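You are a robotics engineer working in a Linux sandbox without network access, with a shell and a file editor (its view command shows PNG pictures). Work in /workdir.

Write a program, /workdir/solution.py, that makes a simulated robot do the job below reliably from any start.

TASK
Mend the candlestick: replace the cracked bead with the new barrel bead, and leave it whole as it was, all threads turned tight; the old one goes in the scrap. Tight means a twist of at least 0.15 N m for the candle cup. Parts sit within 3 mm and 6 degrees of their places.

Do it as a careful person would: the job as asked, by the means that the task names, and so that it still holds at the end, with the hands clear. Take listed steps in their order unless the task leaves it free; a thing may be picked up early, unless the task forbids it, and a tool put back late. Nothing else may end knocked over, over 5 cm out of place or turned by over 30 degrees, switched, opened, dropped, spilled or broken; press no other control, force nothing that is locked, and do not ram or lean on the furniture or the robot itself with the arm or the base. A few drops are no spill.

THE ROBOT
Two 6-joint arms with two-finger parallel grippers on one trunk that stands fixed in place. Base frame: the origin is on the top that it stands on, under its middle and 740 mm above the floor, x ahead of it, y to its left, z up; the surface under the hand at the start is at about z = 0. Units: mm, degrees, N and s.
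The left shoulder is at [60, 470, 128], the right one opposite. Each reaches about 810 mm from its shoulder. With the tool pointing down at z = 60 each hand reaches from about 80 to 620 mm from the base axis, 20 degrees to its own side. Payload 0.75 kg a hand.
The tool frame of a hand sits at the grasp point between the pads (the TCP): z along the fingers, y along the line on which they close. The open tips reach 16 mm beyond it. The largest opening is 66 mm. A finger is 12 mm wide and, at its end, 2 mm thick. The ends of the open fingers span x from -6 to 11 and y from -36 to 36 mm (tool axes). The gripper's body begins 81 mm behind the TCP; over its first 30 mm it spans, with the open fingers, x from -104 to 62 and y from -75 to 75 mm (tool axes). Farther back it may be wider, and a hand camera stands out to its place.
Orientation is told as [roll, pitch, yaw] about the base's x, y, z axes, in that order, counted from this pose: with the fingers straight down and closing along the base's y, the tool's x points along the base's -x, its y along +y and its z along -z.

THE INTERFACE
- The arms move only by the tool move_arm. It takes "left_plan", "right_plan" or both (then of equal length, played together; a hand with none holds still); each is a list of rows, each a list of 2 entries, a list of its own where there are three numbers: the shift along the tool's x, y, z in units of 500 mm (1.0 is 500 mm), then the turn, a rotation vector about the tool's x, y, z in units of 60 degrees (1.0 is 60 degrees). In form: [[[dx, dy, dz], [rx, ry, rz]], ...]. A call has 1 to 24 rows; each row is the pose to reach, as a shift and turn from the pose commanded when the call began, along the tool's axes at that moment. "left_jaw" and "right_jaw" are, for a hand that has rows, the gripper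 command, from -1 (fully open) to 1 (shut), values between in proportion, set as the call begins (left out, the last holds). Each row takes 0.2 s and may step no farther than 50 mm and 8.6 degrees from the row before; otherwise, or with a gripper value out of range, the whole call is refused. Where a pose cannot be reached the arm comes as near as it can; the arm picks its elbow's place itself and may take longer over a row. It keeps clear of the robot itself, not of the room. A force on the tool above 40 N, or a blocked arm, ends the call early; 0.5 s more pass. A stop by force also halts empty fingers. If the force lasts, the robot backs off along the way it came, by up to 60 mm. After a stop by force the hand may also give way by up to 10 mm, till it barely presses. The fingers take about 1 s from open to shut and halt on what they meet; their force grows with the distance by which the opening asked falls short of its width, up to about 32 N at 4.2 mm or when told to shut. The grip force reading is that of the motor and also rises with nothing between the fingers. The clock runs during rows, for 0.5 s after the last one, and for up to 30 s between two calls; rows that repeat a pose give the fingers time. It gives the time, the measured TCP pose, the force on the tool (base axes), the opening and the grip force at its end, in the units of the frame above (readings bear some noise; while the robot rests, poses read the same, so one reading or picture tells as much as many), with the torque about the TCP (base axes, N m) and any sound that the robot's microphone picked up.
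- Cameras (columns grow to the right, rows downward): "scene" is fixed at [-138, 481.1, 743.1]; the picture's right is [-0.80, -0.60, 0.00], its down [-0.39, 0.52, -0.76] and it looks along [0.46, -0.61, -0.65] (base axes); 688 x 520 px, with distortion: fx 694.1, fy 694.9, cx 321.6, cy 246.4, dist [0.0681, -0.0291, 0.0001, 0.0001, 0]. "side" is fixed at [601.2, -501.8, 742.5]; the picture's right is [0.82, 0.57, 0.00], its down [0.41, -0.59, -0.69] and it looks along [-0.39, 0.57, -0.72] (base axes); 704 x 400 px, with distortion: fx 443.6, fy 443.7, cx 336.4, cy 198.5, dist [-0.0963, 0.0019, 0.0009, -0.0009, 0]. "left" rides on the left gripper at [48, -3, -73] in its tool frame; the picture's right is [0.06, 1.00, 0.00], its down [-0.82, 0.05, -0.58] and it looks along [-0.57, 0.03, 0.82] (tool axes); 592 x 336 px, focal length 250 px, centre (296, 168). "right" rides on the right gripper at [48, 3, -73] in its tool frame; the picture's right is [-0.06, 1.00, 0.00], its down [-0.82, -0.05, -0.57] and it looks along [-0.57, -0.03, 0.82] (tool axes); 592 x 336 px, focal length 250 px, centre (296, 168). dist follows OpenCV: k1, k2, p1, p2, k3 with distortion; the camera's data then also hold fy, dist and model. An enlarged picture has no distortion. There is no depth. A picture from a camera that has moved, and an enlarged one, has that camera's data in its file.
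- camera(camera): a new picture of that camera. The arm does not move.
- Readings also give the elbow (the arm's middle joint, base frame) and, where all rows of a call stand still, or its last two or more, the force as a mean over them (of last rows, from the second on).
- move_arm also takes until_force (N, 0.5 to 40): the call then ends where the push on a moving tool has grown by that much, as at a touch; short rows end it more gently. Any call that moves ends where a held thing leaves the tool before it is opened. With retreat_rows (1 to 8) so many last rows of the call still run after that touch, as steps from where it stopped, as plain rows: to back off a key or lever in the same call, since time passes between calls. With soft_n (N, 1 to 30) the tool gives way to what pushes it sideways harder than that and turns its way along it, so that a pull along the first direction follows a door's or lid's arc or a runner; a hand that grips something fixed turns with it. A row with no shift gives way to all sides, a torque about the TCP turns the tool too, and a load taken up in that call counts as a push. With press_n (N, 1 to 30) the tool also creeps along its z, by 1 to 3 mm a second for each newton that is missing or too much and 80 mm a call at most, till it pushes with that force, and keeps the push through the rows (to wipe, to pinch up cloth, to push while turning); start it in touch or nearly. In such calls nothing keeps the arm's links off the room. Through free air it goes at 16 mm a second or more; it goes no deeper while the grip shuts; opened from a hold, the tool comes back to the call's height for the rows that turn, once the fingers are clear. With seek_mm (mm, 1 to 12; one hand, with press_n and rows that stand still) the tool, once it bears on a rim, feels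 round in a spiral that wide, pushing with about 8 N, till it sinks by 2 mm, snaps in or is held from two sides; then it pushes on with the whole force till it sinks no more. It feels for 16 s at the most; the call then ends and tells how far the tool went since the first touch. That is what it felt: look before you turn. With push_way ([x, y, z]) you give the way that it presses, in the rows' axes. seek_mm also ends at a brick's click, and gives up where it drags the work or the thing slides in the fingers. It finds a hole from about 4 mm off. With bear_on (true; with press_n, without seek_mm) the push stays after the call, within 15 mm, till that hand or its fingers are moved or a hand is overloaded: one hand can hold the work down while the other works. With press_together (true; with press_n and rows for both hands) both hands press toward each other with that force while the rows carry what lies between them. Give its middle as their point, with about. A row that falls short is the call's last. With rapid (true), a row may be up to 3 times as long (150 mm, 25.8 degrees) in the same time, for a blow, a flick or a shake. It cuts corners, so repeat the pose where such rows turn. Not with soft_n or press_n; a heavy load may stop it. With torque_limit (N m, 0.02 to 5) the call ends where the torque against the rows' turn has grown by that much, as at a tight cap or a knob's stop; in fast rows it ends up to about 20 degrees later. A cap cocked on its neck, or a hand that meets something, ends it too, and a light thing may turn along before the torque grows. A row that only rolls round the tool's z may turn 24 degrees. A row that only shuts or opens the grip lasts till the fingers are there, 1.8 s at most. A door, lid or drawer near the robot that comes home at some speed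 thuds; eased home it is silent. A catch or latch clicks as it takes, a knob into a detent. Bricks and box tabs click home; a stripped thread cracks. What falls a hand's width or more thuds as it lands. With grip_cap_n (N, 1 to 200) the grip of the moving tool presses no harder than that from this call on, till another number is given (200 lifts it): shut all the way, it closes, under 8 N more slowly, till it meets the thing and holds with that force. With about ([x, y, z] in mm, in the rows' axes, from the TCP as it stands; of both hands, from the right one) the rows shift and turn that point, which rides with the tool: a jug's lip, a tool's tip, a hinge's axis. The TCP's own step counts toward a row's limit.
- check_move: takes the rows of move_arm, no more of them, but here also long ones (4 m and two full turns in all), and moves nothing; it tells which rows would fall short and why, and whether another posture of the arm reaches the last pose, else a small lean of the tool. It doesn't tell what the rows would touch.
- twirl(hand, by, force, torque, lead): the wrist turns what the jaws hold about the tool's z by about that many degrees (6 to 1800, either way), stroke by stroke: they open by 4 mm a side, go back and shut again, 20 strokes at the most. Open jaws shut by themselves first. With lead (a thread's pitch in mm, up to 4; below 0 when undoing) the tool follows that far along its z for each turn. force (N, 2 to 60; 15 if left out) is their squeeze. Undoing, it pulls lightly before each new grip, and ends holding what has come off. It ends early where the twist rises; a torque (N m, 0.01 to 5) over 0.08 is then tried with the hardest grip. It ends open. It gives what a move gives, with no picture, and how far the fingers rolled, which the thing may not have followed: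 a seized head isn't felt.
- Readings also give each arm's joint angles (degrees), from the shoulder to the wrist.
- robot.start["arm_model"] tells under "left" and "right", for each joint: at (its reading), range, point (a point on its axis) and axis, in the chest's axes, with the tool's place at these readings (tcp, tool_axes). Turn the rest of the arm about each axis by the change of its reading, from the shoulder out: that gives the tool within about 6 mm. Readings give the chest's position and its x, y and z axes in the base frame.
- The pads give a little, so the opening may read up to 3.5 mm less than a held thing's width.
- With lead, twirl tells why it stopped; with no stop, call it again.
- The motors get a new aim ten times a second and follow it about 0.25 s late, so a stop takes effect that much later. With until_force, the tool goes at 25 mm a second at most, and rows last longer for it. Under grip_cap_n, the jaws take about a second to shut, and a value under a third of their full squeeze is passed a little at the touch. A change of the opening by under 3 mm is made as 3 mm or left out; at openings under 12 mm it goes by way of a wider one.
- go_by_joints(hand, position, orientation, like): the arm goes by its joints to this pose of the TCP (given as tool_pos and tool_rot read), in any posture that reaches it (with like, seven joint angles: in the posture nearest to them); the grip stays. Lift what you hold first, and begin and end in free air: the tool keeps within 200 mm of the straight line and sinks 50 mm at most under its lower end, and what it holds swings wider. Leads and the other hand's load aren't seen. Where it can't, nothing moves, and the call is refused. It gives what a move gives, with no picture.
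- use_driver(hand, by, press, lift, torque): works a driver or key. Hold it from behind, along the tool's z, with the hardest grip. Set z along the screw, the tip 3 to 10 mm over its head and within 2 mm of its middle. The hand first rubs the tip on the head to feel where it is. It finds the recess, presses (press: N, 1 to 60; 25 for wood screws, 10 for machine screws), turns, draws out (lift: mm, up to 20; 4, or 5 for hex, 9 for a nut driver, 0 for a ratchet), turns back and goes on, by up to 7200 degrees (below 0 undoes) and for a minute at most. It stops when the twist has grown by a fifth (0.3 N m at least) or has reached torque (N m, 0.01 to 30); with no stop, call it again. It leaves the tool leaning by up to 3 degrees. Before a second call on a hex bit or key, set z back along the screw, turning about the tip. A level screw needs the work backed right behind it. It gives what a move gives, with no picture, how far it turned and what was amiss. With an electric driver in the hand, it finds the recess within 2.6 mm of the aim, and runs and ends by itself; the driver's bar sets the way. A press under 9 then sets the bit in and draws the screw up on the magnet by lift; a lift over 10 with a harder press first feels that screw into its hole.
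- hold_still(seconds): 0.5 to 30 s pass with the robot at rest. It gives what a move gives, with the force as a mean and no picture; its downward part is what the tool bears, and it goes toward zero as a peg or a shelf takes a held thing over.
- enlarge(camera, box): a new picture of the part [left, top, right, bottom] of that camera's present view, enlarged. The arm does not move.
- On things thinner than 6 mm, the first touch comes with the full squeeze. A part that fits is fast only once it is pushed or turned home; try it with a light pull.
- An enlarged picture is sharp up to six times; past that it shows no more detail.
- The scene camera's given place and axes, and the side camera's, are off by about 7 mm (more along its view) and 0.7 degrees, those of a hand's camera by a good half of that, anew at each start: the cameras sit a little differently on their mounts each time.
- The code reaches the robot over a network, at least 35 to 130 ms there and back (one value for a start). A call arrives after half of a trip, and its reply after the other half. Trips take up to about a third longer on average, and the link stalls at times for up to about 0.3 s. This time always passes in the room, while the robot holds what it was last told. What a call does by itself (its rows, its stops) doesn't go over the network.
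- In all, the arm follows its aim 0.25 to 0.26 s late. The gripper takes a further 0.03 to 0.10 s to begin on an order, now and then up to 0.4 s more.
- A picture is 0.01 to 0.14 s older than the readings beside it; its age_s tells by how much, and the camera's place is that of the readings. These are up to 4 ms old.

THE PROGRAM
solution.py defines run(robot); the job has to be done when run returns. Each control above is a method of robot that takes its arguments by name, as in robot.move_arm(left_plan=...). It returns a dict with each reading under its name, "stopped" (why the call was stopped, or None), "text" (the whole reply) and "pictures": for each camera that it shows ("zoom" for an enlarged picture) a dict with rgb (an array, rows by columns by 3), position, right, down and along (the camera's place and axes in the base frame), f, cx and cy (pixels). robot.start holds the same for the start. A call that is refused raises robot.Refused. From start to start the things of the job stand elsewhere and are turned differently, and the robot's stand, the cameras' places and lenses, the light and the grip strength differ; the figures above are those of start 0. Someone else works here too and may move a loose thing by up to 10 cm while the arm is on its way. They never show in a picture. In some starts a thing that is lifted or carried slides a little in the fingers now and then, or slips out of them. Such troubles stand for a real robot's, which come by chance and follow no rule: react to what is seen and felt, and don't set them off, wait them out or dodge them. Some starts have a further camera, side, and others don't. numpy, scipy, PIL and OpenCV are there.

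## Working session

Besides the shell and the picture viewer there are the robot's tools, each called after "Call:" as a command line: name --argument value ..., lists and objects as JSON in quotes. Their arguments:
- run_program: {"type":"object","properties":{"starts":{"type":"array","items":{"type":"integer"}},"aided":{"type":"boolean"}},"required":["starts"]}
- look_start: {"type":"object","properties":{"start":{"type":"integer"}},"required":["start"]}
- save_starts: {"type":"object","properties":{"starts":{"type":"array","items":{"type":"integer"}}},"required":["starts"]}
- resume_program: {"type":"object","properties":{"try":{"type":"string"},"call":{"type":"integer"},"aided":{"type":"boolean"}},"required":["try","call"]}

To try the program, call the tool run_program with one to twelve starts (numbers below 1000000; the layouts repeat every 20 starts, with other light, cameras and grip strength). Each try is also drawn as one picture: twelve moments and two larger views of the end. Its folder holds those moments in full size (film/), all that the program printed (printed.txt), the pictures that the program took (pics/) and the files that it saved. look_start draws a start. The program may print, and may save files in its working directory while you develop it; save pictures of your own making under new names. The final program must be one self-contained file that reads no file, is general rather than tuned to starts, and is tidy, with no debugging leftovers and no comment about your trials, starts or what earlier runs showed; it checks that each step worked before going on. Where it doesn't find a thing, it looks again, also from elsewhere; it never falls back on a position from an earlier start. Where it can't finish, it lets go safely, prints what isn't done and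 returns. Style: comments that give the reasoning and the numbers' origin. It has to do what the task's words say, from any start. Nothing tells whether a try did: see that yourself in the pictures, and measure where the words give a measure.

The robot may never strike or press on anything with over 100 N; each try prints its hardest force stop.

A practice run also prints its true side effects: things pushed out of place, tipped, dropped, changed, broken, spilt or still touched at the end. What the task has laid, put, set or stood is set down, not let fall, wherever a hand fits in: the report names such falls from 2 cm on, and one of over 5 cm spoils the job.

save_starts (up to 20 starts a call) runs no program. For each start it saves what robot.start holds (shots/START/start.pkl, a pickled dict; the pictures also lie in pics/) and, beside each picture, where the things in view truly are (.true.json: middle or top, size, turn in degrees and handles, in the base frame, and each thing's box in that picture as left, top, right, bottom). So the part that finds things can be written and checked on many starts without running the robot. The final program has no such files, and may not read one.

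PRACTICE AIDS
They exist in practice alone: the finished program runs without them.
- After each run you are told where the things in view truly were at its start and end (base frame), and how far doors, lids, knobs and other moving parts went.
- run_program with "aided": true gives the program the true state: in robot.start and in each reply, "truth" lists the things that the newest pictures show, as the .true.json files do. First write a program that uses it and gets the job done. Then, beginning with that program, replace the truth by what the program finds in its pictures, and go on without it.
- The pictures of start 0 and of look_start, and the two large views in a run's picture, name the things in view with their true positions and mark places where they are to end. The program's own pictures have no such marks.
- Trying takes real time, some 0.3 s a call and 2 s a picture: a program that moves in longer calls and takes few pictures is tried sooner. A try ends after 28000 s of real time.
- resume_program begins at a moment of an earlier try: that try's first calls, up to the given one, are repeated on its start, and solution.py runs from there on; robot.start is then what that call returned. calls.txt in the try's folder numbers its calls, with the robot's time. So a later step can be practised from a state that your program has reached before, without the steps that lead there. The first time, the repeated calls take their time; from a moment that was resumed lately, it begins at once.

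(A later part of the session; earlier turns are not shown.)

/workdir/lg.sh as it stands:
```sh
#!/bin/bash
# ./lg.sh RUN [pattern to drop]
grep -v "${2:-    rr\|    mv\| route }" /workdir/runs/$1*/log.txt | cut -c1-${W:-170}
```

```bash
cd /workdir && cat fin.py | head -60 && ls && for s in 137 128; do ./lg.sh 054_start$s | grep -E "twist|truth" | tail -30; done
```

```text
import glob,re,ast,collections
src=''.join(open(f).read() for f in sorted(glob.glob('/workdir/src/[a-e]_*.py')))
out='\n'.join(l for l in src.split('\n') if not re.match(r'\s*note\(',l))
t=ast.parse(out); assert 'note(' not in out
open('/workdir/solution.py','w').write(out)
names=collections.Counter(re.findall(r'\w+',out))
for n in ast.walk(t):
    if isinstance(n,(ast.FunctionDef,ast.ClassDef)) and names[n.name]<2 and not n.name.startswith('__'): print('unused def',n.name)
    if isinstance(n,ast.FunctionDef):
        st={x.id for x in ast.walk(n) if isinstance(x,ast.Name) and isinstance(x.ctx,ast.Store)}|{a.arg for a in n.args.args}
        ld={x.id for x in ast.walk(n) if isinstance(x,ast.Name) and isinstance(x.ctx,ast.Load)}
        for v in st-ld-{'_','self'}: print('unused',n.name,v)
for n in t.body:
    if isinstance(n,ast.Assign):
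        for x in ast.walk(n.targets[0]):
            if isinstance(x,ast.Name) and names[x.id]<2: print('unused const',x.id)
st={x.attr for x in ast.walk(t) if isinstance(x,ast.Attribute) and isinstance(x.ctx,ast.Store)}
ld={x.attr for x in ast.walk(t) if isinstance(x,ast.Attribute) and isinstance(x.ctx,ast.Load)}
print('unused attrs',st-ld)
L=out.split('\n'); print(len(L),'lines; long:',[(i+1,len(l)) for i,l in enumerate(L) if len(l)>122])
__pycache__
bad
e.py
e_old1.py
ed.py
ev.py
fin.py
final_037.py
final_038.py
final_041.py
final_050.py
final_052.py
fit005.pkl
fit005b.pkl
kin.py
lg.sh
lib0.py
mk.sh
mont.py
pics
rp.py
runs
sc.sh
shots
solution.py
src
src_051
src_bak_021
src_bak_027
src_bak_032
src_bak_036
src_bak_042
src_bak_048
src_bak_050
src_old
start0
t1.py
t10.py
t11.py
t12.py
t13.py
t14.py
t15.py
t16.py
t17.py
t18.py
t19.py
t2.py
t20.py
t21.py
t22.py
t23.py
t24.py
t25.py
t26.py
t27.py
t28.py
t29.py
t3.py
t30.py
t31.py
t32.py
t33.py
t34.py
t35.py
t36.py
t37.py
t4.py
t40.py
t41.py
t42.py
t43.py
t44.py
t45.py
t5.py
t5b.py
t6.py
t7.py
t8.py
tl.py
tplan.py
v
vis0.py
[464 680] twist -148.00 0.04 -0.01 0.42 [-1.6  1.0 -1.7]
[465 681] twist -136.00 0.10 0.00 0.38 [-1.7  1.3 -1.7]
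[466 682] twist -124.00 0.04 0.01 0.35 [-1.7  1.8 -1.8]
[467 683] twist -112.00 0.05 0.01 0.32 [-1.6  2.5 -1.9]
[468 684] twist -100.00 0.10 0.02 0.28 [-1.4  3.0 -2.1]
[469 685] twist -88.00 0.09 0.01 0.25 [-1.0  3.4 -2.5]
[470 686] twist -76.00 0.08 -0.01 0.22 [-0.6  3.8 -2.4]
[471 687] twist -64.00 0.14 0.01 0.18 [-0.2  4.0 -2.2]
[472 688] twist -52.00 0.10 0.02 0.15 [ 0.3  4.1 -2.3]
[473 689] twist -40.00 0.15 0.03 0.12 [ 0.9  4.0 -2.3]
[474 690] twist -28.00 0.15 0.04 0.08 [ 1.3  3.8 -2.4]
[475 691] twist -16.00 0.13 0.05 0.05 [ 1.9  3.9 -2.6]
[476 692] twist -4.00 0.17 0.06 0.02 [ 2.3  3.4 -2.5]
[477 693] twist 8.00 0.15 0.06 0.00 [ 2.7  2.9 -2.7]
[478 694] twist 20.00 0.20 0.07 0.00 [ 2.9  2.3 -2.8]
[479 695] twist 32.00 0.20 0.08 0.00 [ 3.3  1.6 -3.0]
[480 696] twist 44.00 0.31 0.12 0.00 [ 3.7  1.2 -3.2]
[481 697] twist 56.00 0.36 0.15 0.00 [ 3.7  0.6 -3.2]
[482 698] twist 68.00 0.39 0.20 0.00 [ 3.5  0.2 -3.3]
[487 703]       truth [('andle cup', 357.0, -141.0, 188.0, -82.0, 0), ('tick foot', 357.0, -141.0, 88.0, -89.0, 0)]
[488 703]       truth [('andle cup', 357.0, -141.0, 188.0, -82.0, 0), ('tick foot', 357.0, -141.0, 88.0, -89.0, 0)]
[489 703]       truth [('andle cup', 357.0, -141.0, 188.0, -82.0, 0), ('tick foot', 357.0, -141.0, 88.0, -89.0, 0)]
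[490 703]       truth [('andle cup', 357.0, -141.0, 188.0, -82.0, 0), ('tick foot', 357.0, -141.0, 88.0, -89.0, 0)]
[492 707]       truth [('andle cup', 357.0, -141.0, 188.0, -82.0, 0), ('tick foot', 357.0, -141.0, 88.0, -89.0, 0)]
[494 710]       truth [('andle cup', 357.0, -141.0, 188.0, -82.0, 0), ('tick foot', 357.0, -141.0, 88.0, -89.0, 0)]
[495 710]       truth [('andle cup', 357.0, -141.0, 188.0, -82.0, 0), ('tick foot', 357.0, -141.0, 88.0, -89.0, 0)]
[496 710]       truth [('andle cup', 357.0, -141.0, 188.0, -82.0, 0), ('tick foot', 357.0, -141.0, 88.0, -89.0, 0)]
[497 710]       truth [('andle cup', 357.0, -141.0, 188.0, -82.0, 0), ('tick foot', 357.0, -141.0, 88.0, -89.0, 0)]
[498 710]       truth [('andle cup', 357.0, -141.0, 188.0, -82.0, 0), ('tick foot', 357.0, -141.0, 88.0, -89.0, 0)]
[499 710]       truth [('andle cup', 357.0, -141.0, 188.0, -82.0, 0), ('tick foot', 357.0, -141.0, 88.0, -89.0, 0)]
[412 590] twist -100.00 0.05 0.01 0.28 [-0.0  2.4  0.1]
[413 591] twist -88.00 0.11 0.01 0.25 [-0.1  2.7 -0.2]
[414 592] twist -76.00 0.10 -0.00 0.21 [ 0.1  2.9 -0.1]
[415 593] twist -64.00 0.07 0.01 0.18 [ 0.3  3.0 -0.1]
[416 594] twist -52.00 0.11 0.01 0.15 [ 0.6  3.1 -0.0]
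[417 595] twist -40.00 0.08 0.02 0.11 [ 0.8  3.2 -0.1]
[418 596] twist -28.00 0.15 0.03 0.08 [ 1.0  3.1 -0.2]
[419 597] twist -16.00 0.12 0.03 0.05 [ 1.2  2.9 -0.5]
[420 598] twist -4.00 0.15 0.04 0.01 [ 1.3  2.7 -0.6]
[421 599] twist 8.00 0.14 0.05 0.00 [ 1.5  2.5 -0.8]
[422 600] twist 20.00 0.17 0.07 0.00 [ 1.8  2.2 -0.6]
[423 601] twist 32.00 0.21 0.08 0.00 [ 1.9  2.1 -0.6]
[424 602] twist 44.00 0.18 0.09 0.00 [ 1.8  1.8 -0.7]
[425 603] twist 56.00 0.27 0.11 0.00 [ 1.8  1.6 -0.8]
[426 604] twist 68.00 0.23 0.13 0.00 [ 1.9  1.5 -0.9]
[427 605] twist 80.00 0.22 0.14 0.00 [ 2.0  1.2 -1.3]
[428 606] twist 92.00 0.32 0.15 0.00 [ 1.8  1.1 -1.3]
[429 607] twist 104.00 0.31 0.17 0.00 [ 1.5  1.1 -1.4]
[430 608] twist 116.00 0.38 0.19 0.00 [ 1.3  1.0 -1.4]
[435 614]       truth [('andle cup', 355.0, -91.0, 188.0, -110.0, 0), ('tick foot', 355.0, -91.0, 88.0, -91.0, 0)]
[436 614]       truth [('andle cup', 355.0, -91.0, 188.0, -110.0, 0), ('tick foot', 355.0, -91.0, 88.0, -91.0, 0)]
[437 614]       truth [('andle cup', 355.0, -91.0, 188.0, -110.0, 0), ('tick foot', 355.0, -91.0, 88.0, -91.0, 0)]
[438 614]       truth [('andle cup', 355.0, -91.0, 188.0, -110.0, 0), ('tick foot', 355.0, -91.0, 88.0, -91.0, 0)]
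[440 618]       truth [('andle cup', 355.0, -91.0, 188.0, -110.0, 0), ('tick foot', 355.0, -91.0, 88.0, -91.0, 0)]
[442 620]       truth [('andle cup', 355.0, -91.0, 188.0, -110.0, 0)]
[443 620]       truth [('andle cup', 355.0, -91.0, 188.0, -110.0, 0)]
[444 620]       truth [('andle cup', 355.0, -91.0, 188.0, -110.0, 0)]
[445 620]       truth [('andle cup', 355.0, -91.0, 188.0, -110.0, 0)]
[446 620]       truth [('andle cup', 355.0, -91.0, 188.0, -110.0, 0)]
[447 620]       truth [('andle cup', 355.0, -91.0, 188.0, -110.0, 0)]
```

```bash
cd /workdir && cat src/e_job.py
```

```text
# ---------------------------------------------------------------- the job

JAW_ROOM = 20.0        # the jaws come to a part opened this much wider than it is
# Degrees from an arm's own bearing at which a hand may come to a thing, the handiest first.
HANDY_TURNS = [0, 20, -20, 40, -40, 60, -60]
ALL_TURNS = HANDY_TURNS + [turn for turn in sorted(range(-160, 161, 10), key=abs) if turn not in HANDY_TURNS]
SPARE_LEANS = [20, 12, 6, 0, -6, -12]  # for a part that stands too close to others for its usual grips
# For standing a tumbled part up. Past 46 degrees forward or 36 back, the hand's body would meet the table.
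TUMBLED_LEANS = [46, -36, 38, -28, 28, -18, 15, -5]
# Degrees off the side that stands it up, for when that side is barred; across its axis is surest, then end to end.
SKEWS = [0, 180] + [side + way * off for off in (20, 35, 90, 70, 52) for side in (0, 180) for way in (1, -1)]
THREAD_LENGTH = 4.0    # the cup rises by this much, 1 mm a turn, before it comes free
WRIST_STROKE = 160.0   # the wrist rolls this far either way; its stops are at 175 degrees
# (squeeze in N, mm aimed too deep). A light grip lets the running cup find its own axis, where a hard
# one would rock the stick. It slips at 0.2 N m, so the seat takes the full grip, and a press of some
# 10 N that keeps the foot from turning along.
RUNNING, SEATED = (16.0, 5.0), (FULL_GRIP, 12.0)
# At the seat the twist grows by 0.03 N m in a step of 12 degrees. When five readings average this
# much, the last is 0.25 N m: over the 0.15 asked for by several times the mean's scatter of 0.02.
TWIST_STEP, TIGHT = 12.0, 0.19


class Job(Bench):

    def __init__(self, robot):
        super().__init__(robot)
        self.screwed_on, self.at_top, self.checked, self.shaken = True, False, False, False
        self.rise = self.lean = self.stroke = 0.0

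    # -- planning

    def grip_pose(self, part, base, azimuth, lean):
        """The hand's pose for taking a part; the fingertips stay above its underside."""
        tool = hand_axes(azimuth, lean)
        point, floor = base + part.grip_height * UP, base[2]
        if part.tumbled():
            askew = abs(part.axis() @ tool[:, 1]) > 0.3
            point = base + (part.height / 2 if askew else part.grip_height) * part.axis()
            floor = max(part.lowest(), self.ground(base))
        return clear_of_floor(point - tool @ part.grip_point, tool, floor)

    def opening_for(self, part, tool):
        """How wide the jaws come to a part."""
        span = np.ptp(part.cloud() @ tool[:, 1]) if part.tumbled() else part.width
        return min(span + JAW_ROOM, FULL_OPENING)

    def turns_for(self, arm, part, lean, skew):
        """The sides from which a hand may take a part, in degrees from the arm's bearing.

        On a tumbled one the jaws close across its axis and the fingers point to its foot, so that raising
        them stands it up; or they come from some degrees off that side.
        """
        if not part.tumbled():
            return ALL_TURNS
        turn = heading(part.axis()) + 180 * (lean > 0) + skew - heading(part.at() - arm.shoulder)
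        return [turn] + ALL_TURNS * int(abs(part.axis()[2]) > 0.9)

    def pose_for(self, arm, part, base, azimuth):
        """The hand's pose at which the part that it holds stands upright at a place.

        If the hand's body would then come within 12 mm of the table, the part is left leaning.
        """
        tcp, tool = arm.pose()
        turn = turn_between(part.axis(), UP)
        if self.awry(arm, part):
            x, _, z = part.axis() @ tool
            cloud, body = part.cloud() - tcp, hand_corners(part.width)[:-4]
            for lean in np.linspace(np.arctan2(-x, -z) / DEG, 0, 60):
                axes = hand_axes(azimuth, lean)
                if (body @ axes[2]).min() > (cloud @ tool @ axes[2]).min() + 12:
                    break
            turn = axes @ tool.T
            return base - turn @ (part.at() - tcp) * [1, 1, 0] - (cloud @ turn[2]).min() * UP, axes
        turn = rotation(UP * DEG * (azimuth - heading(np.cross(turn @ tool[:, 1], UP)))) @ turn
        return base + turn @ (tcp - part.at()), turn @ tool

    def awry(self, arm, part):
        """Whether a hand holds a part so far askew that it would have to lean past its range to stand it upright."""
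        x, _, z = part.axis() @ arm.pose()[1]
        return not -36 < np.arctan2(-x, -z) / DEG < 49

    def room_at(self, arm, part, tcp, tool, obstacles, rise, elbow, least):
        """The least gap of a hand at a grip, above it and behind it; -1 if one of these is out of reach."""
        gap, opening = np.inf, self.opening_for(part, tool)
        for point in (tcp, tcp + rise * UP, tcp - part.hover * tool[:, 2]):
            q = arm.posture(point, tool, elbow)
            gap = min(gap, -1 if q is None else self.clearance(arm, q, obstacles, opening, at_work=True))
            if gap <= least:
                break
        return gap

    def approach(self, arm, part, base, lean, on_rod=False, turns=ALL_TURNS):
        """The azimuth from which a hand can take or leave a part at a place; None if there is none.

        With no lean given, the hand holds the part already.
        """
        obstacles = self.obstacles(arm, [part, arm.other] + [self.stick] * on_rod)
        # A grip never comes out quite as planned, so the plan leaves some reach and room to spare.
        spare = lean is not None
        rise, elbow = (ROD_TOP + 20 - base[2], 35) if on_rod else (35, 22)
        bearing, need, azimuth = heading(base - arm.shoulder), 2.5 + 1.5 * spare, None
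        for turn in turns:
            tcp, tool = (self.pose_for(arm, part, base, bearing + turn) if lean is None
                         else self.grip_pose(part, base, bearing + turn, lean))
            if on_rod and hand_distance((self.stick.at(ROD_TOP) - tcp) @ tool, part.width) < 7:
                continue
            gap = self.room_at(arm, part, tcp, tool, obstacles, rise, elbow + 6 * spare, need)
            if gap > need:
                need, azimuth = gap + 1, bearing + turn
            if azimuth is not None and need > (12 if turn in HANDY_TURNS else 8):
                break
        return azimuth

    def free_spots(self, body, gap):
        """Places on the board or the bare table where a body would stand this far from all else."""
        spots, room = PLAN[::3, ::3].reshape(-1, 3).copy(), self.room[::3, ::3].ravel()
        on_board = self.board.beyond(spots) < -body.radius - 14
        free = on_board | ((self.board.beyond(spots) > body.radius + 14) & (room > body.radius + 8))
        free &= (self.tray.beyond(spots) > body.radius + gap) & (spots[:, 0] > 150) & (spots[:, 0] < self.free_to - 50)
        for other in self.bodies():
            if other is not body and other.holder is None:
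                apart = body.radius + other.radius + gap * (2 if other is self.stick else 1)
                free &= norm((spots - other.at())[:, :2]) > apart
        spots[on_board, 2] = BOARD_TOP
        return spots[free]

    def spot_for(self, part, hands):
        """The handiest free place that each of some (arm, lean) can work at."""
        spots = self.free_spots(part, 36)
        # The arms follow best some 400 mm from their shoulders, and the board is there to hold parts.
        cost = np.mean([(norm((spots - arm.shoulder)[:, :2]) - 400) ** 2 for arm, _ in hands], 0) / 100
        cost += (0.3 + 0.5 * (len(hands) - 1)) * norm(spots - self.stick.at()) - 150 * (spots[:, 2] > 0)
        for spot in spots[np.argsort(cost)[:200:2]]:
            if all(self.approach(arm, part, spot, lean, turns=HANDY_TURNS) is not None for arm, lean in hands):
                return spot
        return None

    def hands_at(self, part, place, on_rod):
        """Yields each (arm, lean) that can take or leave a part at a place. Only the right arm works at the rod."""
        for leans in (part.leans, [] if on_rod else [lean for lean in SPARE_LEANS if lean not in part.leans]):
            for arm in [self.right] if on_rod else [self.right, self.left]:
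                for lean in leans:
                    if self.approach(arm, part, place, lean, on_rod) is not None:
                        yield arm, lean

    def plan(self, part, goal):
        """The arm, its lean and the place for a part's next trip; no place if it goes on the rod."""
        to_rod, takers = goal is self.stick, []
        end = self.stick.at(part.seat) if to_rod else self.tray.middle + TRAY_FLOOR * UP
        for arm, lean in ([(part.holder, None)] if part.holder in self.arms
                          else self.hands_at(part, part.at(), part.holder is self.stick)):
            takers.append((arm, lean))
            if goal is self.board:
                place = self.spot_for(part, [(arm, lean)])
                if place is not None:
                    return arm, lean, place
                continue
            suits_rod = arm is self.right and (not self.awry(arm, part) if lean is None else lean in part.leans)
            if (suits_rod or not to_rod) and self.approach(arm, part, end, lean, to_rod) is not None:
                return arm, lean, (None if to_rod else end)
        # No one grip serves at both ends, so the part is first set down where a better one can be taken.
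        givers = [] if goal is self.board else list(self.hands_at(part, end, to_rod))
        for giver in givers[::2]:
            for taker in takers[::2]:
                place = self.spot_for(part, [taker, giver])
                if place is not None:
                    return *taker, place
        raise Trouble('no hand can bring the %s to the %s' % (part.name, goal.name))

    # -- handling

    def look_at_rod(self, parts):
        """Measures the stick and some parts from two sides; one side will do if the other fails."""
        self.stick.unsettle([0.4, 0.4, 0])
        return self.look([self.stick] + parts, self.arms) or self.look([self.stick] + parts, [self.right])

    def holds(self, arm, part):
        """The opening tells whether shut jaws have a part; the pads give up to 3.5 mm."""
        return arm.jaw == 1 and part.width - 7 < arm.opening < part.width + 2

    def shut_on(self, arm, part, squeeze=FULL_GRIP):
        arm.set_jaws(0, squeeze)
        if not self.holds(arm, part):
            raise Setback('the jaws did not close on the %s' % part.name)

    def take_hold(self, arm, part):
        self.shut_on(arm, part)
        part.hand_over(arm)
        self.belief.reset(part.slots[4:5], 0, [0.2])      # the jaws centre it between them
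        part.unsettle([0.3, 0, 0.3], 1)

    def hover_over(self, arm, part, lean, skew):
        """Looks at a part from just behind the grip, again if it was well off. Gives the hand's azimuth."""
        on_rod = part.holder is self.stick
        for _ in range(4):
            expected = part.at()
            azimuth = self.approach(arm, part, expected, lean, on_rod, self.turns_for(arm, part, lean, skew))
            if azimuth is None:
                raise Setback('the %s is out of reach' % part.name)
            tcp, tool = self.grip_pose(part, expected, azimuth, lean)
            arm.open_to(self.opening_for(part, tool))
            self.travel(arm, self.posture(arm, tcp - part.hover * tool[:, 2], tool))
            part.unsettle([0.5, 0.5, 0.2 * on_rod])
            if on_rod:
                self.stick.unsettle([0.5, 0.5, 0])
            # On the table its whole outline is in view, so a fit that meets under half has caught a wrong edge.
            if not (self.look([self.stick, part], [arm]) if on_rod else self.look([part], [arm], least=0.5)):
                part.known = on_rod
                raise Setback('the %s is not where it was' % part.name)
            if norm(part.at() - expected) < 7:
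                break
        return azimuth

    def reach_for(self, arm, part, lean, skew=0):
        """Brings the open jaws round a part."""
        azimuth = self.hover_over(arm, part, lean, skew)
        tcp, tool = self.grip_pose(part, part.at(), azimuth, lean)
        arm.settle(tcp - 9 * tool[:, 2], tool, 1.6)
        arm.settle(tcp, tool, 1.3)
        note('reached', part.name, arm.pose()[0] - tcp)

    def lift(self, arm, part):
        """Raises a part straight up until it is seen to be clear of the rod, or of the table."""
        on_rod = self.offset_on_rod(part)[0] < 10
        height, azimuth = ROD_TOP + 20 if on_rod else 38, heading(np.cross(arm.pose()[1][:, 1], UP))
        for other in [] if on_rod else self.parts:
            # One that has fallen against another may have its rim under the other's.
            apart = (part.at() - other.at()) * [1, 1, 0]
            overlap = part.radius + other.radius + 3 - norm(apart)
            if other.known and other.holder is None and overlap > 0 and part.lowest() < self.ground(part.at()) + 5:
                arm.shift(overlap * unit(apart) + UP, step=3, free=False)
        for _ in range(3):
            if on_rod:
                arm.glide(*self.pose_for(arm, part, self.stick.at(height), azimuth), step=8, free=False)
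            elif part.lowest() < height:
                arm.shift((height - part.lowest()) * UP, step=8, free=False)
            self.check_held(arm, part)
            if part.lowest() > height - 7:
                return
        raise Setback('the %s does not come up' % part.name)

    def let_go(self, arm, part, holder):
        """Opens the jaws and draws the hand back along its fingers."""
        arm.set_jaws(max(part.width, arm.opening) + 16)
        part.hand_over(holder)
        part.unsettle(0.7, 1)
        if holder is None:
            part.stand_at(self.ground(part.at()))
        if part is not self.cup or holder is None:
            arm.shift(-HOVER * arm.pose()[1][:, 2], step=8)

    def check_held(self, arm, part):
        """Measures a part in the hand.

        If it is not as it was gripped, it has slid down the fingers, by anything up to their tips. To
        the hand's own camera that looks much like a swing, so all cameras that see it then take part.
        """
        if not self.holds(arm, part):
            raise Setback('the %s has left the hand' % part.name)
        part.unsettle([1, 0.05, 1], 1)
        if not self.fit(self.close_ups([part], [arm]), [part], surprise_limit=25):
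            base, axes = part.pose()
            cameras = [camera for camera in self.fixed + self.arms if self.frames[camera].refresh().shows(base, 12)]
            views = [view for view in self.close_ups([part], cameras, 25)
                     if view.camera is arm or in_sight(view, part, [body for body in self.bodies() if body is not part])]
            starts = [(base - slide * UP, [3, 0.3, 3], 2 * len(views), axes, arm) for slide in (0, 6, 12, 18)]
            if not self.fit_best(views, part, starts, 0.45):
                raise Setback('the %s is not seen in the hand' % part.name)
        note('held', part.name, self.belief.x[part.slots[3:]] - part.grip_point, angle(part.axis(), -arm.pose()[1][:, 2]))
< truncated lines 272-410 >
... own bearing."""
        tcp = self.stick.at(self.cup.seat + THREAD_LENGTH / 2 + self.cup.grip_height - depth)
        return tcp, hand_axes(heading(tcp - self.right.shoulder) - turn, self.lean)

    def reach_for_cup(self, swing, elbow):
        """Brings the open jaws round the cup: straight down if the arm reaches, so that the wrist alone turns.

        Else the hand leans, as little as keeps the elbow bent while it swings so far to either side.
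        """
        arm, cup = self.right, self.cup
        obstacles = self.obstacles(arm, [self.stick, self.left])
        for self.lean in (0, 15, 20, 25, 30, 35, 40):
            self.stroke, bend = (swing, elbow) if self.lean else (WRIST_STROKE, 40)
            postures = [arm.posture(*self.on_cup(turn), bend) for turn in (-self.stroke, 0, self.stroke)]
            clear = all(q is not None and self.clearance(arm, q, obstacles, FULL_OPENING, at_work=True) > 10
                        for q in postures)
            if clear and self.approach(arm, cup, cup.at(), self.lean, on_rod=True) is not None:
                note('lean', self.lean, self.stroke)
                self.watch_rod()
                return self.reach_for(arm, cup, self.lean)
        raise Trouble('the candle cup is out of reach')

    def wind_to(self, turn, depth=0.0):
        """Turns the hand about the cup's axis, aiming some mm too deep if it is to press."""
        arm = self.right
        if self.lean == 0:
            now = arm.command[5] / DEG
            arm.roll_to(turn)
        else:
            now = heading(self.stick.at() - arm.shoulder) - heading(np.cross(arm.pose()[1][:, 1], UP))
            path = [arm.q]
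            for step in np.linspace(now, turn, int(abs(turn - now) / 6.5) + 2)[1:]:
                path.append(arm.readings_for(*self.on_cup(step, depth), path[-1])[0])
            arm.follow(path[1:], free=depth == 0)
        if depth:
            self.expect_cup(self.rise - (turn - now) / 360)

    def expect_cup(self, rise, sigma=0.4):
        """Notes how far the cup is up its thread."""
        self.rise = float(np.clip(rise, 0, THREAD_LENGTH))
        self.cup.put(self.stick.at(self.cup.seat + self.rise), [0.3, 0.3, sigma], 0.3, holder=self.stick)

    def grip_cup(self, turn, squeeze, depth):
        """Turns the open hand to the start of a stroke, centres it over the stick, and grips the cup."""
        arm = self.right
        self.release_cup()
        self.wind_to(turn)
        self.stick.unsettle([1, 1, 0])
        if not (self.look([self.stick], [self.left] + [arm] * (self.lean > 0)) or self.look([self.stick], self.fixed)):
            raise Setback('the candlestick is not where it was')
        (tcp, tool), (at, axes) = self.on_cup(turn), arm.pose()
        note('stroke', self.stick.at(), at - tcp, angle(tool[:, 2], axes[:, 2]), self.rise)
        if norm((at - tcp) * [1, 1, 0.35]) > 1.6 or angle(tool[:, 2], axes[:, 2]) > 1:
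            arm.settle(tcp, turn_between(axes[:, 2], tool[:, 2]) @ axes, 1.2)
        if self.lean == 0:
            arm.relax()
        self.shut_on(arm, self.cup, squeeze)
        if self.lean == 0:
            arm.press_down(depth)

    def release_cup(self):
        if self.right.jaw == 1:
            self.right.relax()
            self.right.set_jaws(self.cup.width + 16)

    def run_cup(self, way, grip):
        """One whole stroke, clockwise (1) or back (-1)."""
        self.grip_cup(-way * self.stroke, *grip)
        self.wind_to(way * self.stroke, grip[1])

    def measure_rise(self):
        """Draws the fingers clear of the cup, and tells how far it is up its thread.

        Against some backgrounds its thin rim is misread by 2 mm. So each camera measures on its own,
        and the middle one of their results and the counted turns is taken.
        """
        self.release_cup()
        self.wind_to(0)
        self.right.shift(-HOVER * self.right.pose()[1][:, 2])
        self.stick.unsettle([1.5, 1.5, 0])
        counted, rises = self.rise, []
        for view in self.close_ups([self.cup, self.upper_parts[0]], self.arms + self.fixed):
            self.expect_cup(counted, 1.8)
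            if self.fit([view], [self.stick, self.cup], least=0.5):
                rises.append(self.offset_on_rod(self.cup)[1] - self.cup.seat)
        self.expect_cup(counted)
        if not rises:
            raise Setback('the candle cup is not seen on the stick')
        rise = float(np.median(rises + [counted]))
        note('rise', rise, counted, np.array(rises))
        # Counted turns are finer than the cameras, unless they are plainly wrong.
        if abs(rise - counted) > 1:
            self.expect_cup(rise)
        return rise

    def unscrew(self):
        """Turns the cup until 1.5 more turns raise it no further; on its thread they raise it by 1.5 mm."""
        before = self.rise
        for _ in range(5):
            self.reach_for_cup(60, 52)
            turns = max(THREAD_LENGTH + 0.3 - self.rise, 1.5)
            for _ in range(int(np.ceil(turns * 180 / self.stroke))):
                self.run_cup(-1, SEATED if self.rise < 0.3 else RUNNING)
            rise = self.measure_rise()
            if rise > THREAD_LENGTH / 2 and rise - before < 0.75:
                self.screwed_on, self.at_top = False, True
                return self.expect_cup(THREAD_LENGTH)
            before = rise
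        raise Setback('the cup does not come loose')

    def run_down(self):
        """Runs the cup down in whole strokes, to just short of its seat.

        Such a stroke would not stop at the seat but spin the stick, so it needs a sure count from the thread's top.
        """
        self.reach_for_cup(60, 52)
        self.at_top = False
        while self.rise - self.stroke / 180 > 0.25:
            self.run_cup(1, RUNNING)
        self.measure_rise()

    def screw_tight(self):
        """Turns the cup in small steps until the twist is there; the less the hand leans, the better it feels that."""
        self.reach_for_cup(30, 44)
        turns, twists = np.arange(-self.stroke, self.stroke + 1, TWIST_STEP), []
        for step in range(int((self.rise + 1.5) * 360 / TWIST_STEP)):
            k = step % (len(turns) - 1)
            if k == 0:
                self.grip_cup(turns[0], *SEATED)
            self.wind_to(turns[k + 1], SEATED[1])
            twists.append(self.right.twist())
            # What the wrist reads while the cup still runs freely is its own friction, 0.05 to 0.14 N m.
            friction = np.clip(np.median(twists[:max(8, step - 8)]), 0.05, 0.14)
            note('twist', turns[k + 1], twists[-1], np.mean(twists[-5:]) - friction, self.rise, self.right.pose()[0] - self.on_cup(0)[0])
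            if step > 1 and np.mean(twists[-5:]) - friction > TIGHT:
                break
        else:
            self.measure_rise()
            raise Setback('the cup does not get tight')
        # More turning would not bring a jammed cup down.
        if self.measure_rise() > THREAD_LENGTH / 2:
            raise Trouble('the cup is tight but not down on the pan')
        self.screwed_on = True
        self.expect_cup(0)

    # -- setbacks

    def back_off(self, arm):
        """Gets a hand out from among things: straight up if it has a part, else open and back along its fingers."""
        for part in self.riders(arm):
            if self.holds(arm, part):
                return self.lift(arm, part)
            part.hand_over(None)
            part.known = False
        arm.set_jaws(min(FULL_OPENING, max(arm.opening, 52)) if arm.jaw == 1 else (1 - arm.jaw) * FULL_OPENING / 2)
        if self.clearance(arm, arm.q, self.obstacles(arm), arm.opening) < 15:
            arm.shift(-25 * arm.pose()[1][:, 2])

    def take_stock(self):
        """Gets the hands clear and finds out afresh where everything is."""
        for arm in self.arms:
            self.back_off(arm)
        if not self.look([self.stick], self.fixed + self.stand_back()):
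            self.find(self.stick)
        if not self.tray.known:
            self.find(self.tray)
        # What fell may have knocked its neighbours away, and may lie just where one of them stood.
        lost = [part.at() for part in self.parts if not part.known]
        for part in self.parts:
            if part.holder is None and self.tray.beyond(part.at()) > 0:
                part.known &= all(norm((part.at() - place)[:2]) > 100 for place in lost)
        # The largest come first, since a small part's outline may match a piece of a large one.
        for part in sorted(self.parts, key=lambda part: -part.radius):
            if not part.known:
                self.find_lost(part)
        self.free_to = max(self.free_to, self.front())

    def find_lost(self, part):
        """A part that was last seen over the rod has mostly slid to its seat; else it is sought on the table."""
        last = part.at()
        if self.offset_on_rod(part)[0] < 30 and all(other.seat < part.seat for other in self.riders(self.stick)):
            self.watch_rod()
            seat = part.seat + THREAD_LENGTH * (part is self.cup)
            for cameras in (self.fixed + [self.left], [self.left], self.fixed):
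                part.put(self.stick.at(seat), [1, 1, 1.2], 1, holder=self.stick)
                seen = self.fit(self.close_ups([self.stick], cameras), [self.stick, part], least=0.45)
                if seen and norm(part.at() - self.stick.at(seat)) < 3:
                    return
            part.put(last, 1, 1)
            part.known = False
        self.find(part)

    # -- the order of work

    def scrapped(self):
        return self.old_bead.holder is None and self.tray.beyond(self.old_bead.at(15)) < -10

    def check_work(self):
        """Looks at the mended stick part by part, and at the bead in the tray."""
        self.rest(self.right)
        self.watch_rod()
        for part in self.riders(self.stick):
            part.unsettle(0.3, 0.3)
        self.stick.unsettle([0.4, 0.4, 0])
        whole = [self.stick] + self.riders(self.stick)
        if not any(self.look(whole, cameras) for cameras in ([self.left], self.arms + self.fixed)):
            raise Setback('the mended candlestick is not seen whole')
        for part in self.riders(self.stick):
            off, height = self.offset_on_rod(part)
            note('final', part.name, off, height - part.seat)
            if off > 3 or abs(height - part.seat) > 3:
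                raise Trouble('the %s is off its place' % part.name)
        bead, cameras = self.old_bead, self.fixed + [self.left]
        self.look_down_on(self.left, bead.at())
        bead.known = self.look([bead], cameras)
        if not (bead.known and self.tray.lies_round(bead.at(), self.close_ups([bead], cameras, 25))):
            raise Setback('the cracked bead is not seen in the scrap')
        self.checked = self.scrapped()

    def next_step(self):
        """What is to be done next follows from how things stand, so the job can go on after any setback."""
        if not self.surveyed:
            return 'look over the table', self.survey
        if self.shaken or not all(part.known for part in self.parts):
            return 'take stock', self.take_stock
        if self.old_bead.holder is self.stick:
            if self.screwed_on:
                return 'unscrew the candle cup', self.unscrew
            for part in [self.cup] + self.upper_parts:
                if part.holder is not None:
                    return 'take off the ' + part.name, lambda: self.carry(part, self.board)
        if not self.scrapped():
            return 'put the cracked bead in the scrap', lambda: self.carry(self.old_bead, self.tray)
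        for part in [self.new_bead] + self.upper_parts[::-1] + [self.cup]:
            if part.holder is not self.stick:
                return 'put on the ' + part.name, lambda: self.carry(part, self.stick)
        if self.at_top:
            return 'run the candle cup down', self.run_down
        if not self.screwed_on:
            return 'screw the candle cup tight', self.screw_tight
        if not self.checked:
            return 'check the work', self.check_work
        return None, None

    def work(self):
        """Takes step after step; after a setback it takes stock and tries again, a few times for each step."""
        tries = []
        while True:
            name, step = self.next_step()
            if step is None:
                return
            tries.append(name)
            if tries.count(name) > (30 if step == self.take_stock else 10):
                raise Trouble('could not ' + name)
            note('step', self, name)
            try:
                step()
                self.shaken = False
            except (Setback, self.robot.Refused) as setback:
                print('Setback in "%s": %s' % (name, setback))
                note('SETBACK', setback)
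                self.shaken = True

    def put_away(self, arm):
        """Sets down what a hand holds: on a free place, or failing that on what lies under it."""
        for part in self.riders(arm):
            try:
                self.carry(part, self.board)
            except (Setback, Trouble):
                if part.holder is arm:
                    below = [body.at(body.height)[2] for body in self.bodies()
                             if body is not part and norm((body.at() - part.at())[:2]) < body.radius + part.radius]
                    arm.shift((max(below + [self.ground(part.at())]) - part.at()[2]) * UP, step=5, free=False)
                    self.let_go(arm, part, None)

    def leave(self):
        """Empties the hands and takes them clear, as far as each of these moves can be made."""
        for arm in self.arms:
            for move in (self.back_off, self.put_away, self.rest):
                try:
                    move(arm)
                except (Setback, self.robot.Refused) as setback:
                    print('The %s hand could not be cleared: %s' % (arm.name, setback))

    def undone(self):
        whole = all(part.holder is self.stick for part in [self.cup] + self.upper_parts)
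        return [text for done, text in ((self.surveyed and self.scrapped(), 'the cracked bead is not in the scrap'),
                                        (self.new_bead.holder is self.stick, 'the new bead is not on the stick'),
                                        (whole, 'the stick is not whole'),
                                        (self.screwed_on and self.rise < 1, 'the candle cup is not tight'),
                                        (self.checked, 'the work is not checked')) if not done]


def run(robot):
    job = Job(robot)
    try:
        job.work()
    except Exception as trouble:      # whatever ends the work, the hands must not be left holding a part
        note('GIVING UP', trouble)
        print('Giving up: %s.' % trouble)
    job.leave()
    print('Not done: %s.' % '; '.join(job.undone()) if job.undone() else 'The candlestick is mended.')
```

```bash
cd /workdir && for d in runs/054_start*; do echo $d; ./lg.sh $(basename $d) | grep -E "truth" | grep "andle cup" | awk '{print}' | sed -n '1p;$p' | cut -c1-150; ./lg.sh $(basename $d) | grep -E "twist" | tail -1; done
```

```text
runs/054_start128
[1 0]       truth [('andle cup', 355.0, -90.0, 188.0, -90.0, 0), ('tick foot', 355.0, -90.0, 88.0, -90.0, 0)]
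[447 620]       truth [('andle cup', 355.0, -91.0, 188.0, -110.0, 0)]
[430 608] twist 116.00 0.38 0.19 0.00 [ 1.3  1.0 -1.4]
runs/054_start137
[1 0]       truth [('andle cup', 355.0, -140.0, 188.0, -90.0, 0)]
[499 710]       truth [('andle cup', 357.0, -141.0, 188.0, -82.0, 0), ('tick foot', 357.0, -141.0, 88.0, -89.0, 0)]
[482 698] twist 68.00 0.39 0.20 0.00 [ 3.5  0.2 -3.3]
runs/054_start138
[1 0]       truth [('andle cup', 355.0, -90.0, 188.0, -90.0, 0), ('tick foot', 355.0, -90.0, 88.0, -90.0, 0)]
[474 700]       truth [('andle cup', 355.0, -90.0, 188.0, -118.0, 0), ('tick foot', 355.0, -90.0, 88.0, -90.0, 0)]
[457 686] twist 80.00 0.32 0.19 0.00 [2.3 1.4 0.6]
runs/054_start139
[1 0]       truth [('andle cup', 305.0, -40.0, 188.0, -90.0, 0), ('tick foot', 305.0, -40.0, 88.0, -90.0, 0)]
[599 934]       truth [('andle cup', 305.0, -41.0, 188.0, -119.0, 0)]
[582 919] twist 104.00 0.34 0.20 0.00 [ 1.0  1.0 -1.1]
runs/054_start140
[1 0]       truth [('andle cup', 305.0, -40.0, 188.0, -90.0, 0), ('tick foot', 305.0, -40.0, 88.0, -90.0, 0)]
[518 775]       truth [('andle cup', 305.0, -40.0, 188.0, -136.0, 0), ('tick foot', 305.0, -40.0, 88.0, -90.0, 0)]
[501 761] twist 152.00 0.43 0.21 0.00 [ 0.7 -0.1 -4.8]
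runs/054_start141
[1 0]       truth [('andle cup', 355.0, 10.0, 188.0, -90.0, 0), ('tick foot', 355.0, 10.0, 88.0, -90.0, 0)]
[566 897]       truth [('andle cup', 356.0, 11.0, 188.0, 149.0, 0), ('tick foot', 356.0, 11.0, 88.0, -90.0, 0)]
[549 884] twist 18.00 0.39 0.20 0.00 [-0.1  1.1 -0.3]
runs/054_start142
[1 0]       truth [('andle cup', 305.0, -140.0, 188.0, -90.0, 0), ('tick foot', 305.0, -140.0, 88.0, -90.0, 0)]
[517 748]       truth [('andle cup', 305.0, -140.0, 188.0, -117.0, 0), ('tick foot', 305.0, -140.0, 88.0, -90.0, 0)]
[500 735] twist 128.00 0.39 0.20 0.00 [ 2.0 -1.4 -0.6]
runs/054_start143
[1 0]       truth [('andle cup', 355.0, -90.0, 188.0, -90.0, 0), ('tick foot', 355.0, -90.0, 88.0, -90.0, 0)]
[452 657]       truth [('andle cup', 356.0, -92.0, 188.0, -133.0, 0), ('tick foot', 356.0, -92.0, 88.0, -92.0, 0)]
[435 643] twist 140.00 0.50 0.23 0.00 [ 2.2 -2.5 -3.2]
runs/054_start145
[1 0]       truth [('andle cup', 355.0, -90.0, 188.0, -90.0, 0), ('tick foot', 355.0, -90.0, 88.0, -90.0, 0)]
[532 792]       truth [('andle cup', 355.0, -91.0, 188.0, -162.0, 0), ('tick foot', 355.0, -91.0, 88.0, -91.0, 0)]
[515 778] twist 140.00 0.41 0.21 0.00 [ 1.5  0.0 -1.8]
runs/054_start146
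[1 0]       truth [('andle cup', 355.0, -90.0, 188.0, -90.0, 0)]
[508 772]       truth [('andle cup', 355.0, -90.0, 188.0, -134.0, 0)]
[491 758] twist 116.00 0.44 0.23 0.00 [ 1.7  1.5 -4.2]
runs/054_start151
[1 0]       truth [('andle cup', 355.0, 10.0, 188.0, -90.0, 0), ('tick foot', 355.0, 10.0, 88.0, -90.0, 0)]
[578 932]       truth [('andle cup', 354.0, 14.0, 188.0, 178.0, 0), ('tick foot', 354.0, 14.0, 88.0, -93.0, 0)]
[561 918] twist 18.00 0.37 0.21 0.00 [-2.0  1.1  0.8]
runs/054_start154
[1 0]       truth [('andle cup', 355.0, 10.0, 188.0, -90.0, 0), ('tick foot', 355.0, 10.0, 88.0, -90.0, 0)]
[588 945]       truth [('andle cup', 356.0, 11.0, 188.0, 172.0, 0), ('tick foot', 356.0, 11.0, 88.0, -90.0, 0)]
[571 932] twist -6.00 0.37 0.19 0.00 [-1.0  0.0 -1.7]
```

```bash
cd /workdir && for s in 137 128 138 142 145; do echo == $s; ./lg.sh 054_start$s | grep -E "truth|step" | awk '/put on the candle cup/{f=1} f' | grep -E "andle cup" | sed -E 's/.*\(.andle cup., ([^)]*)\).*/\1/' | uniq | head -40 | tr '\n' '|'; echo; done
```

```text
== 137

== 128

== 138

== 142

== 145
```

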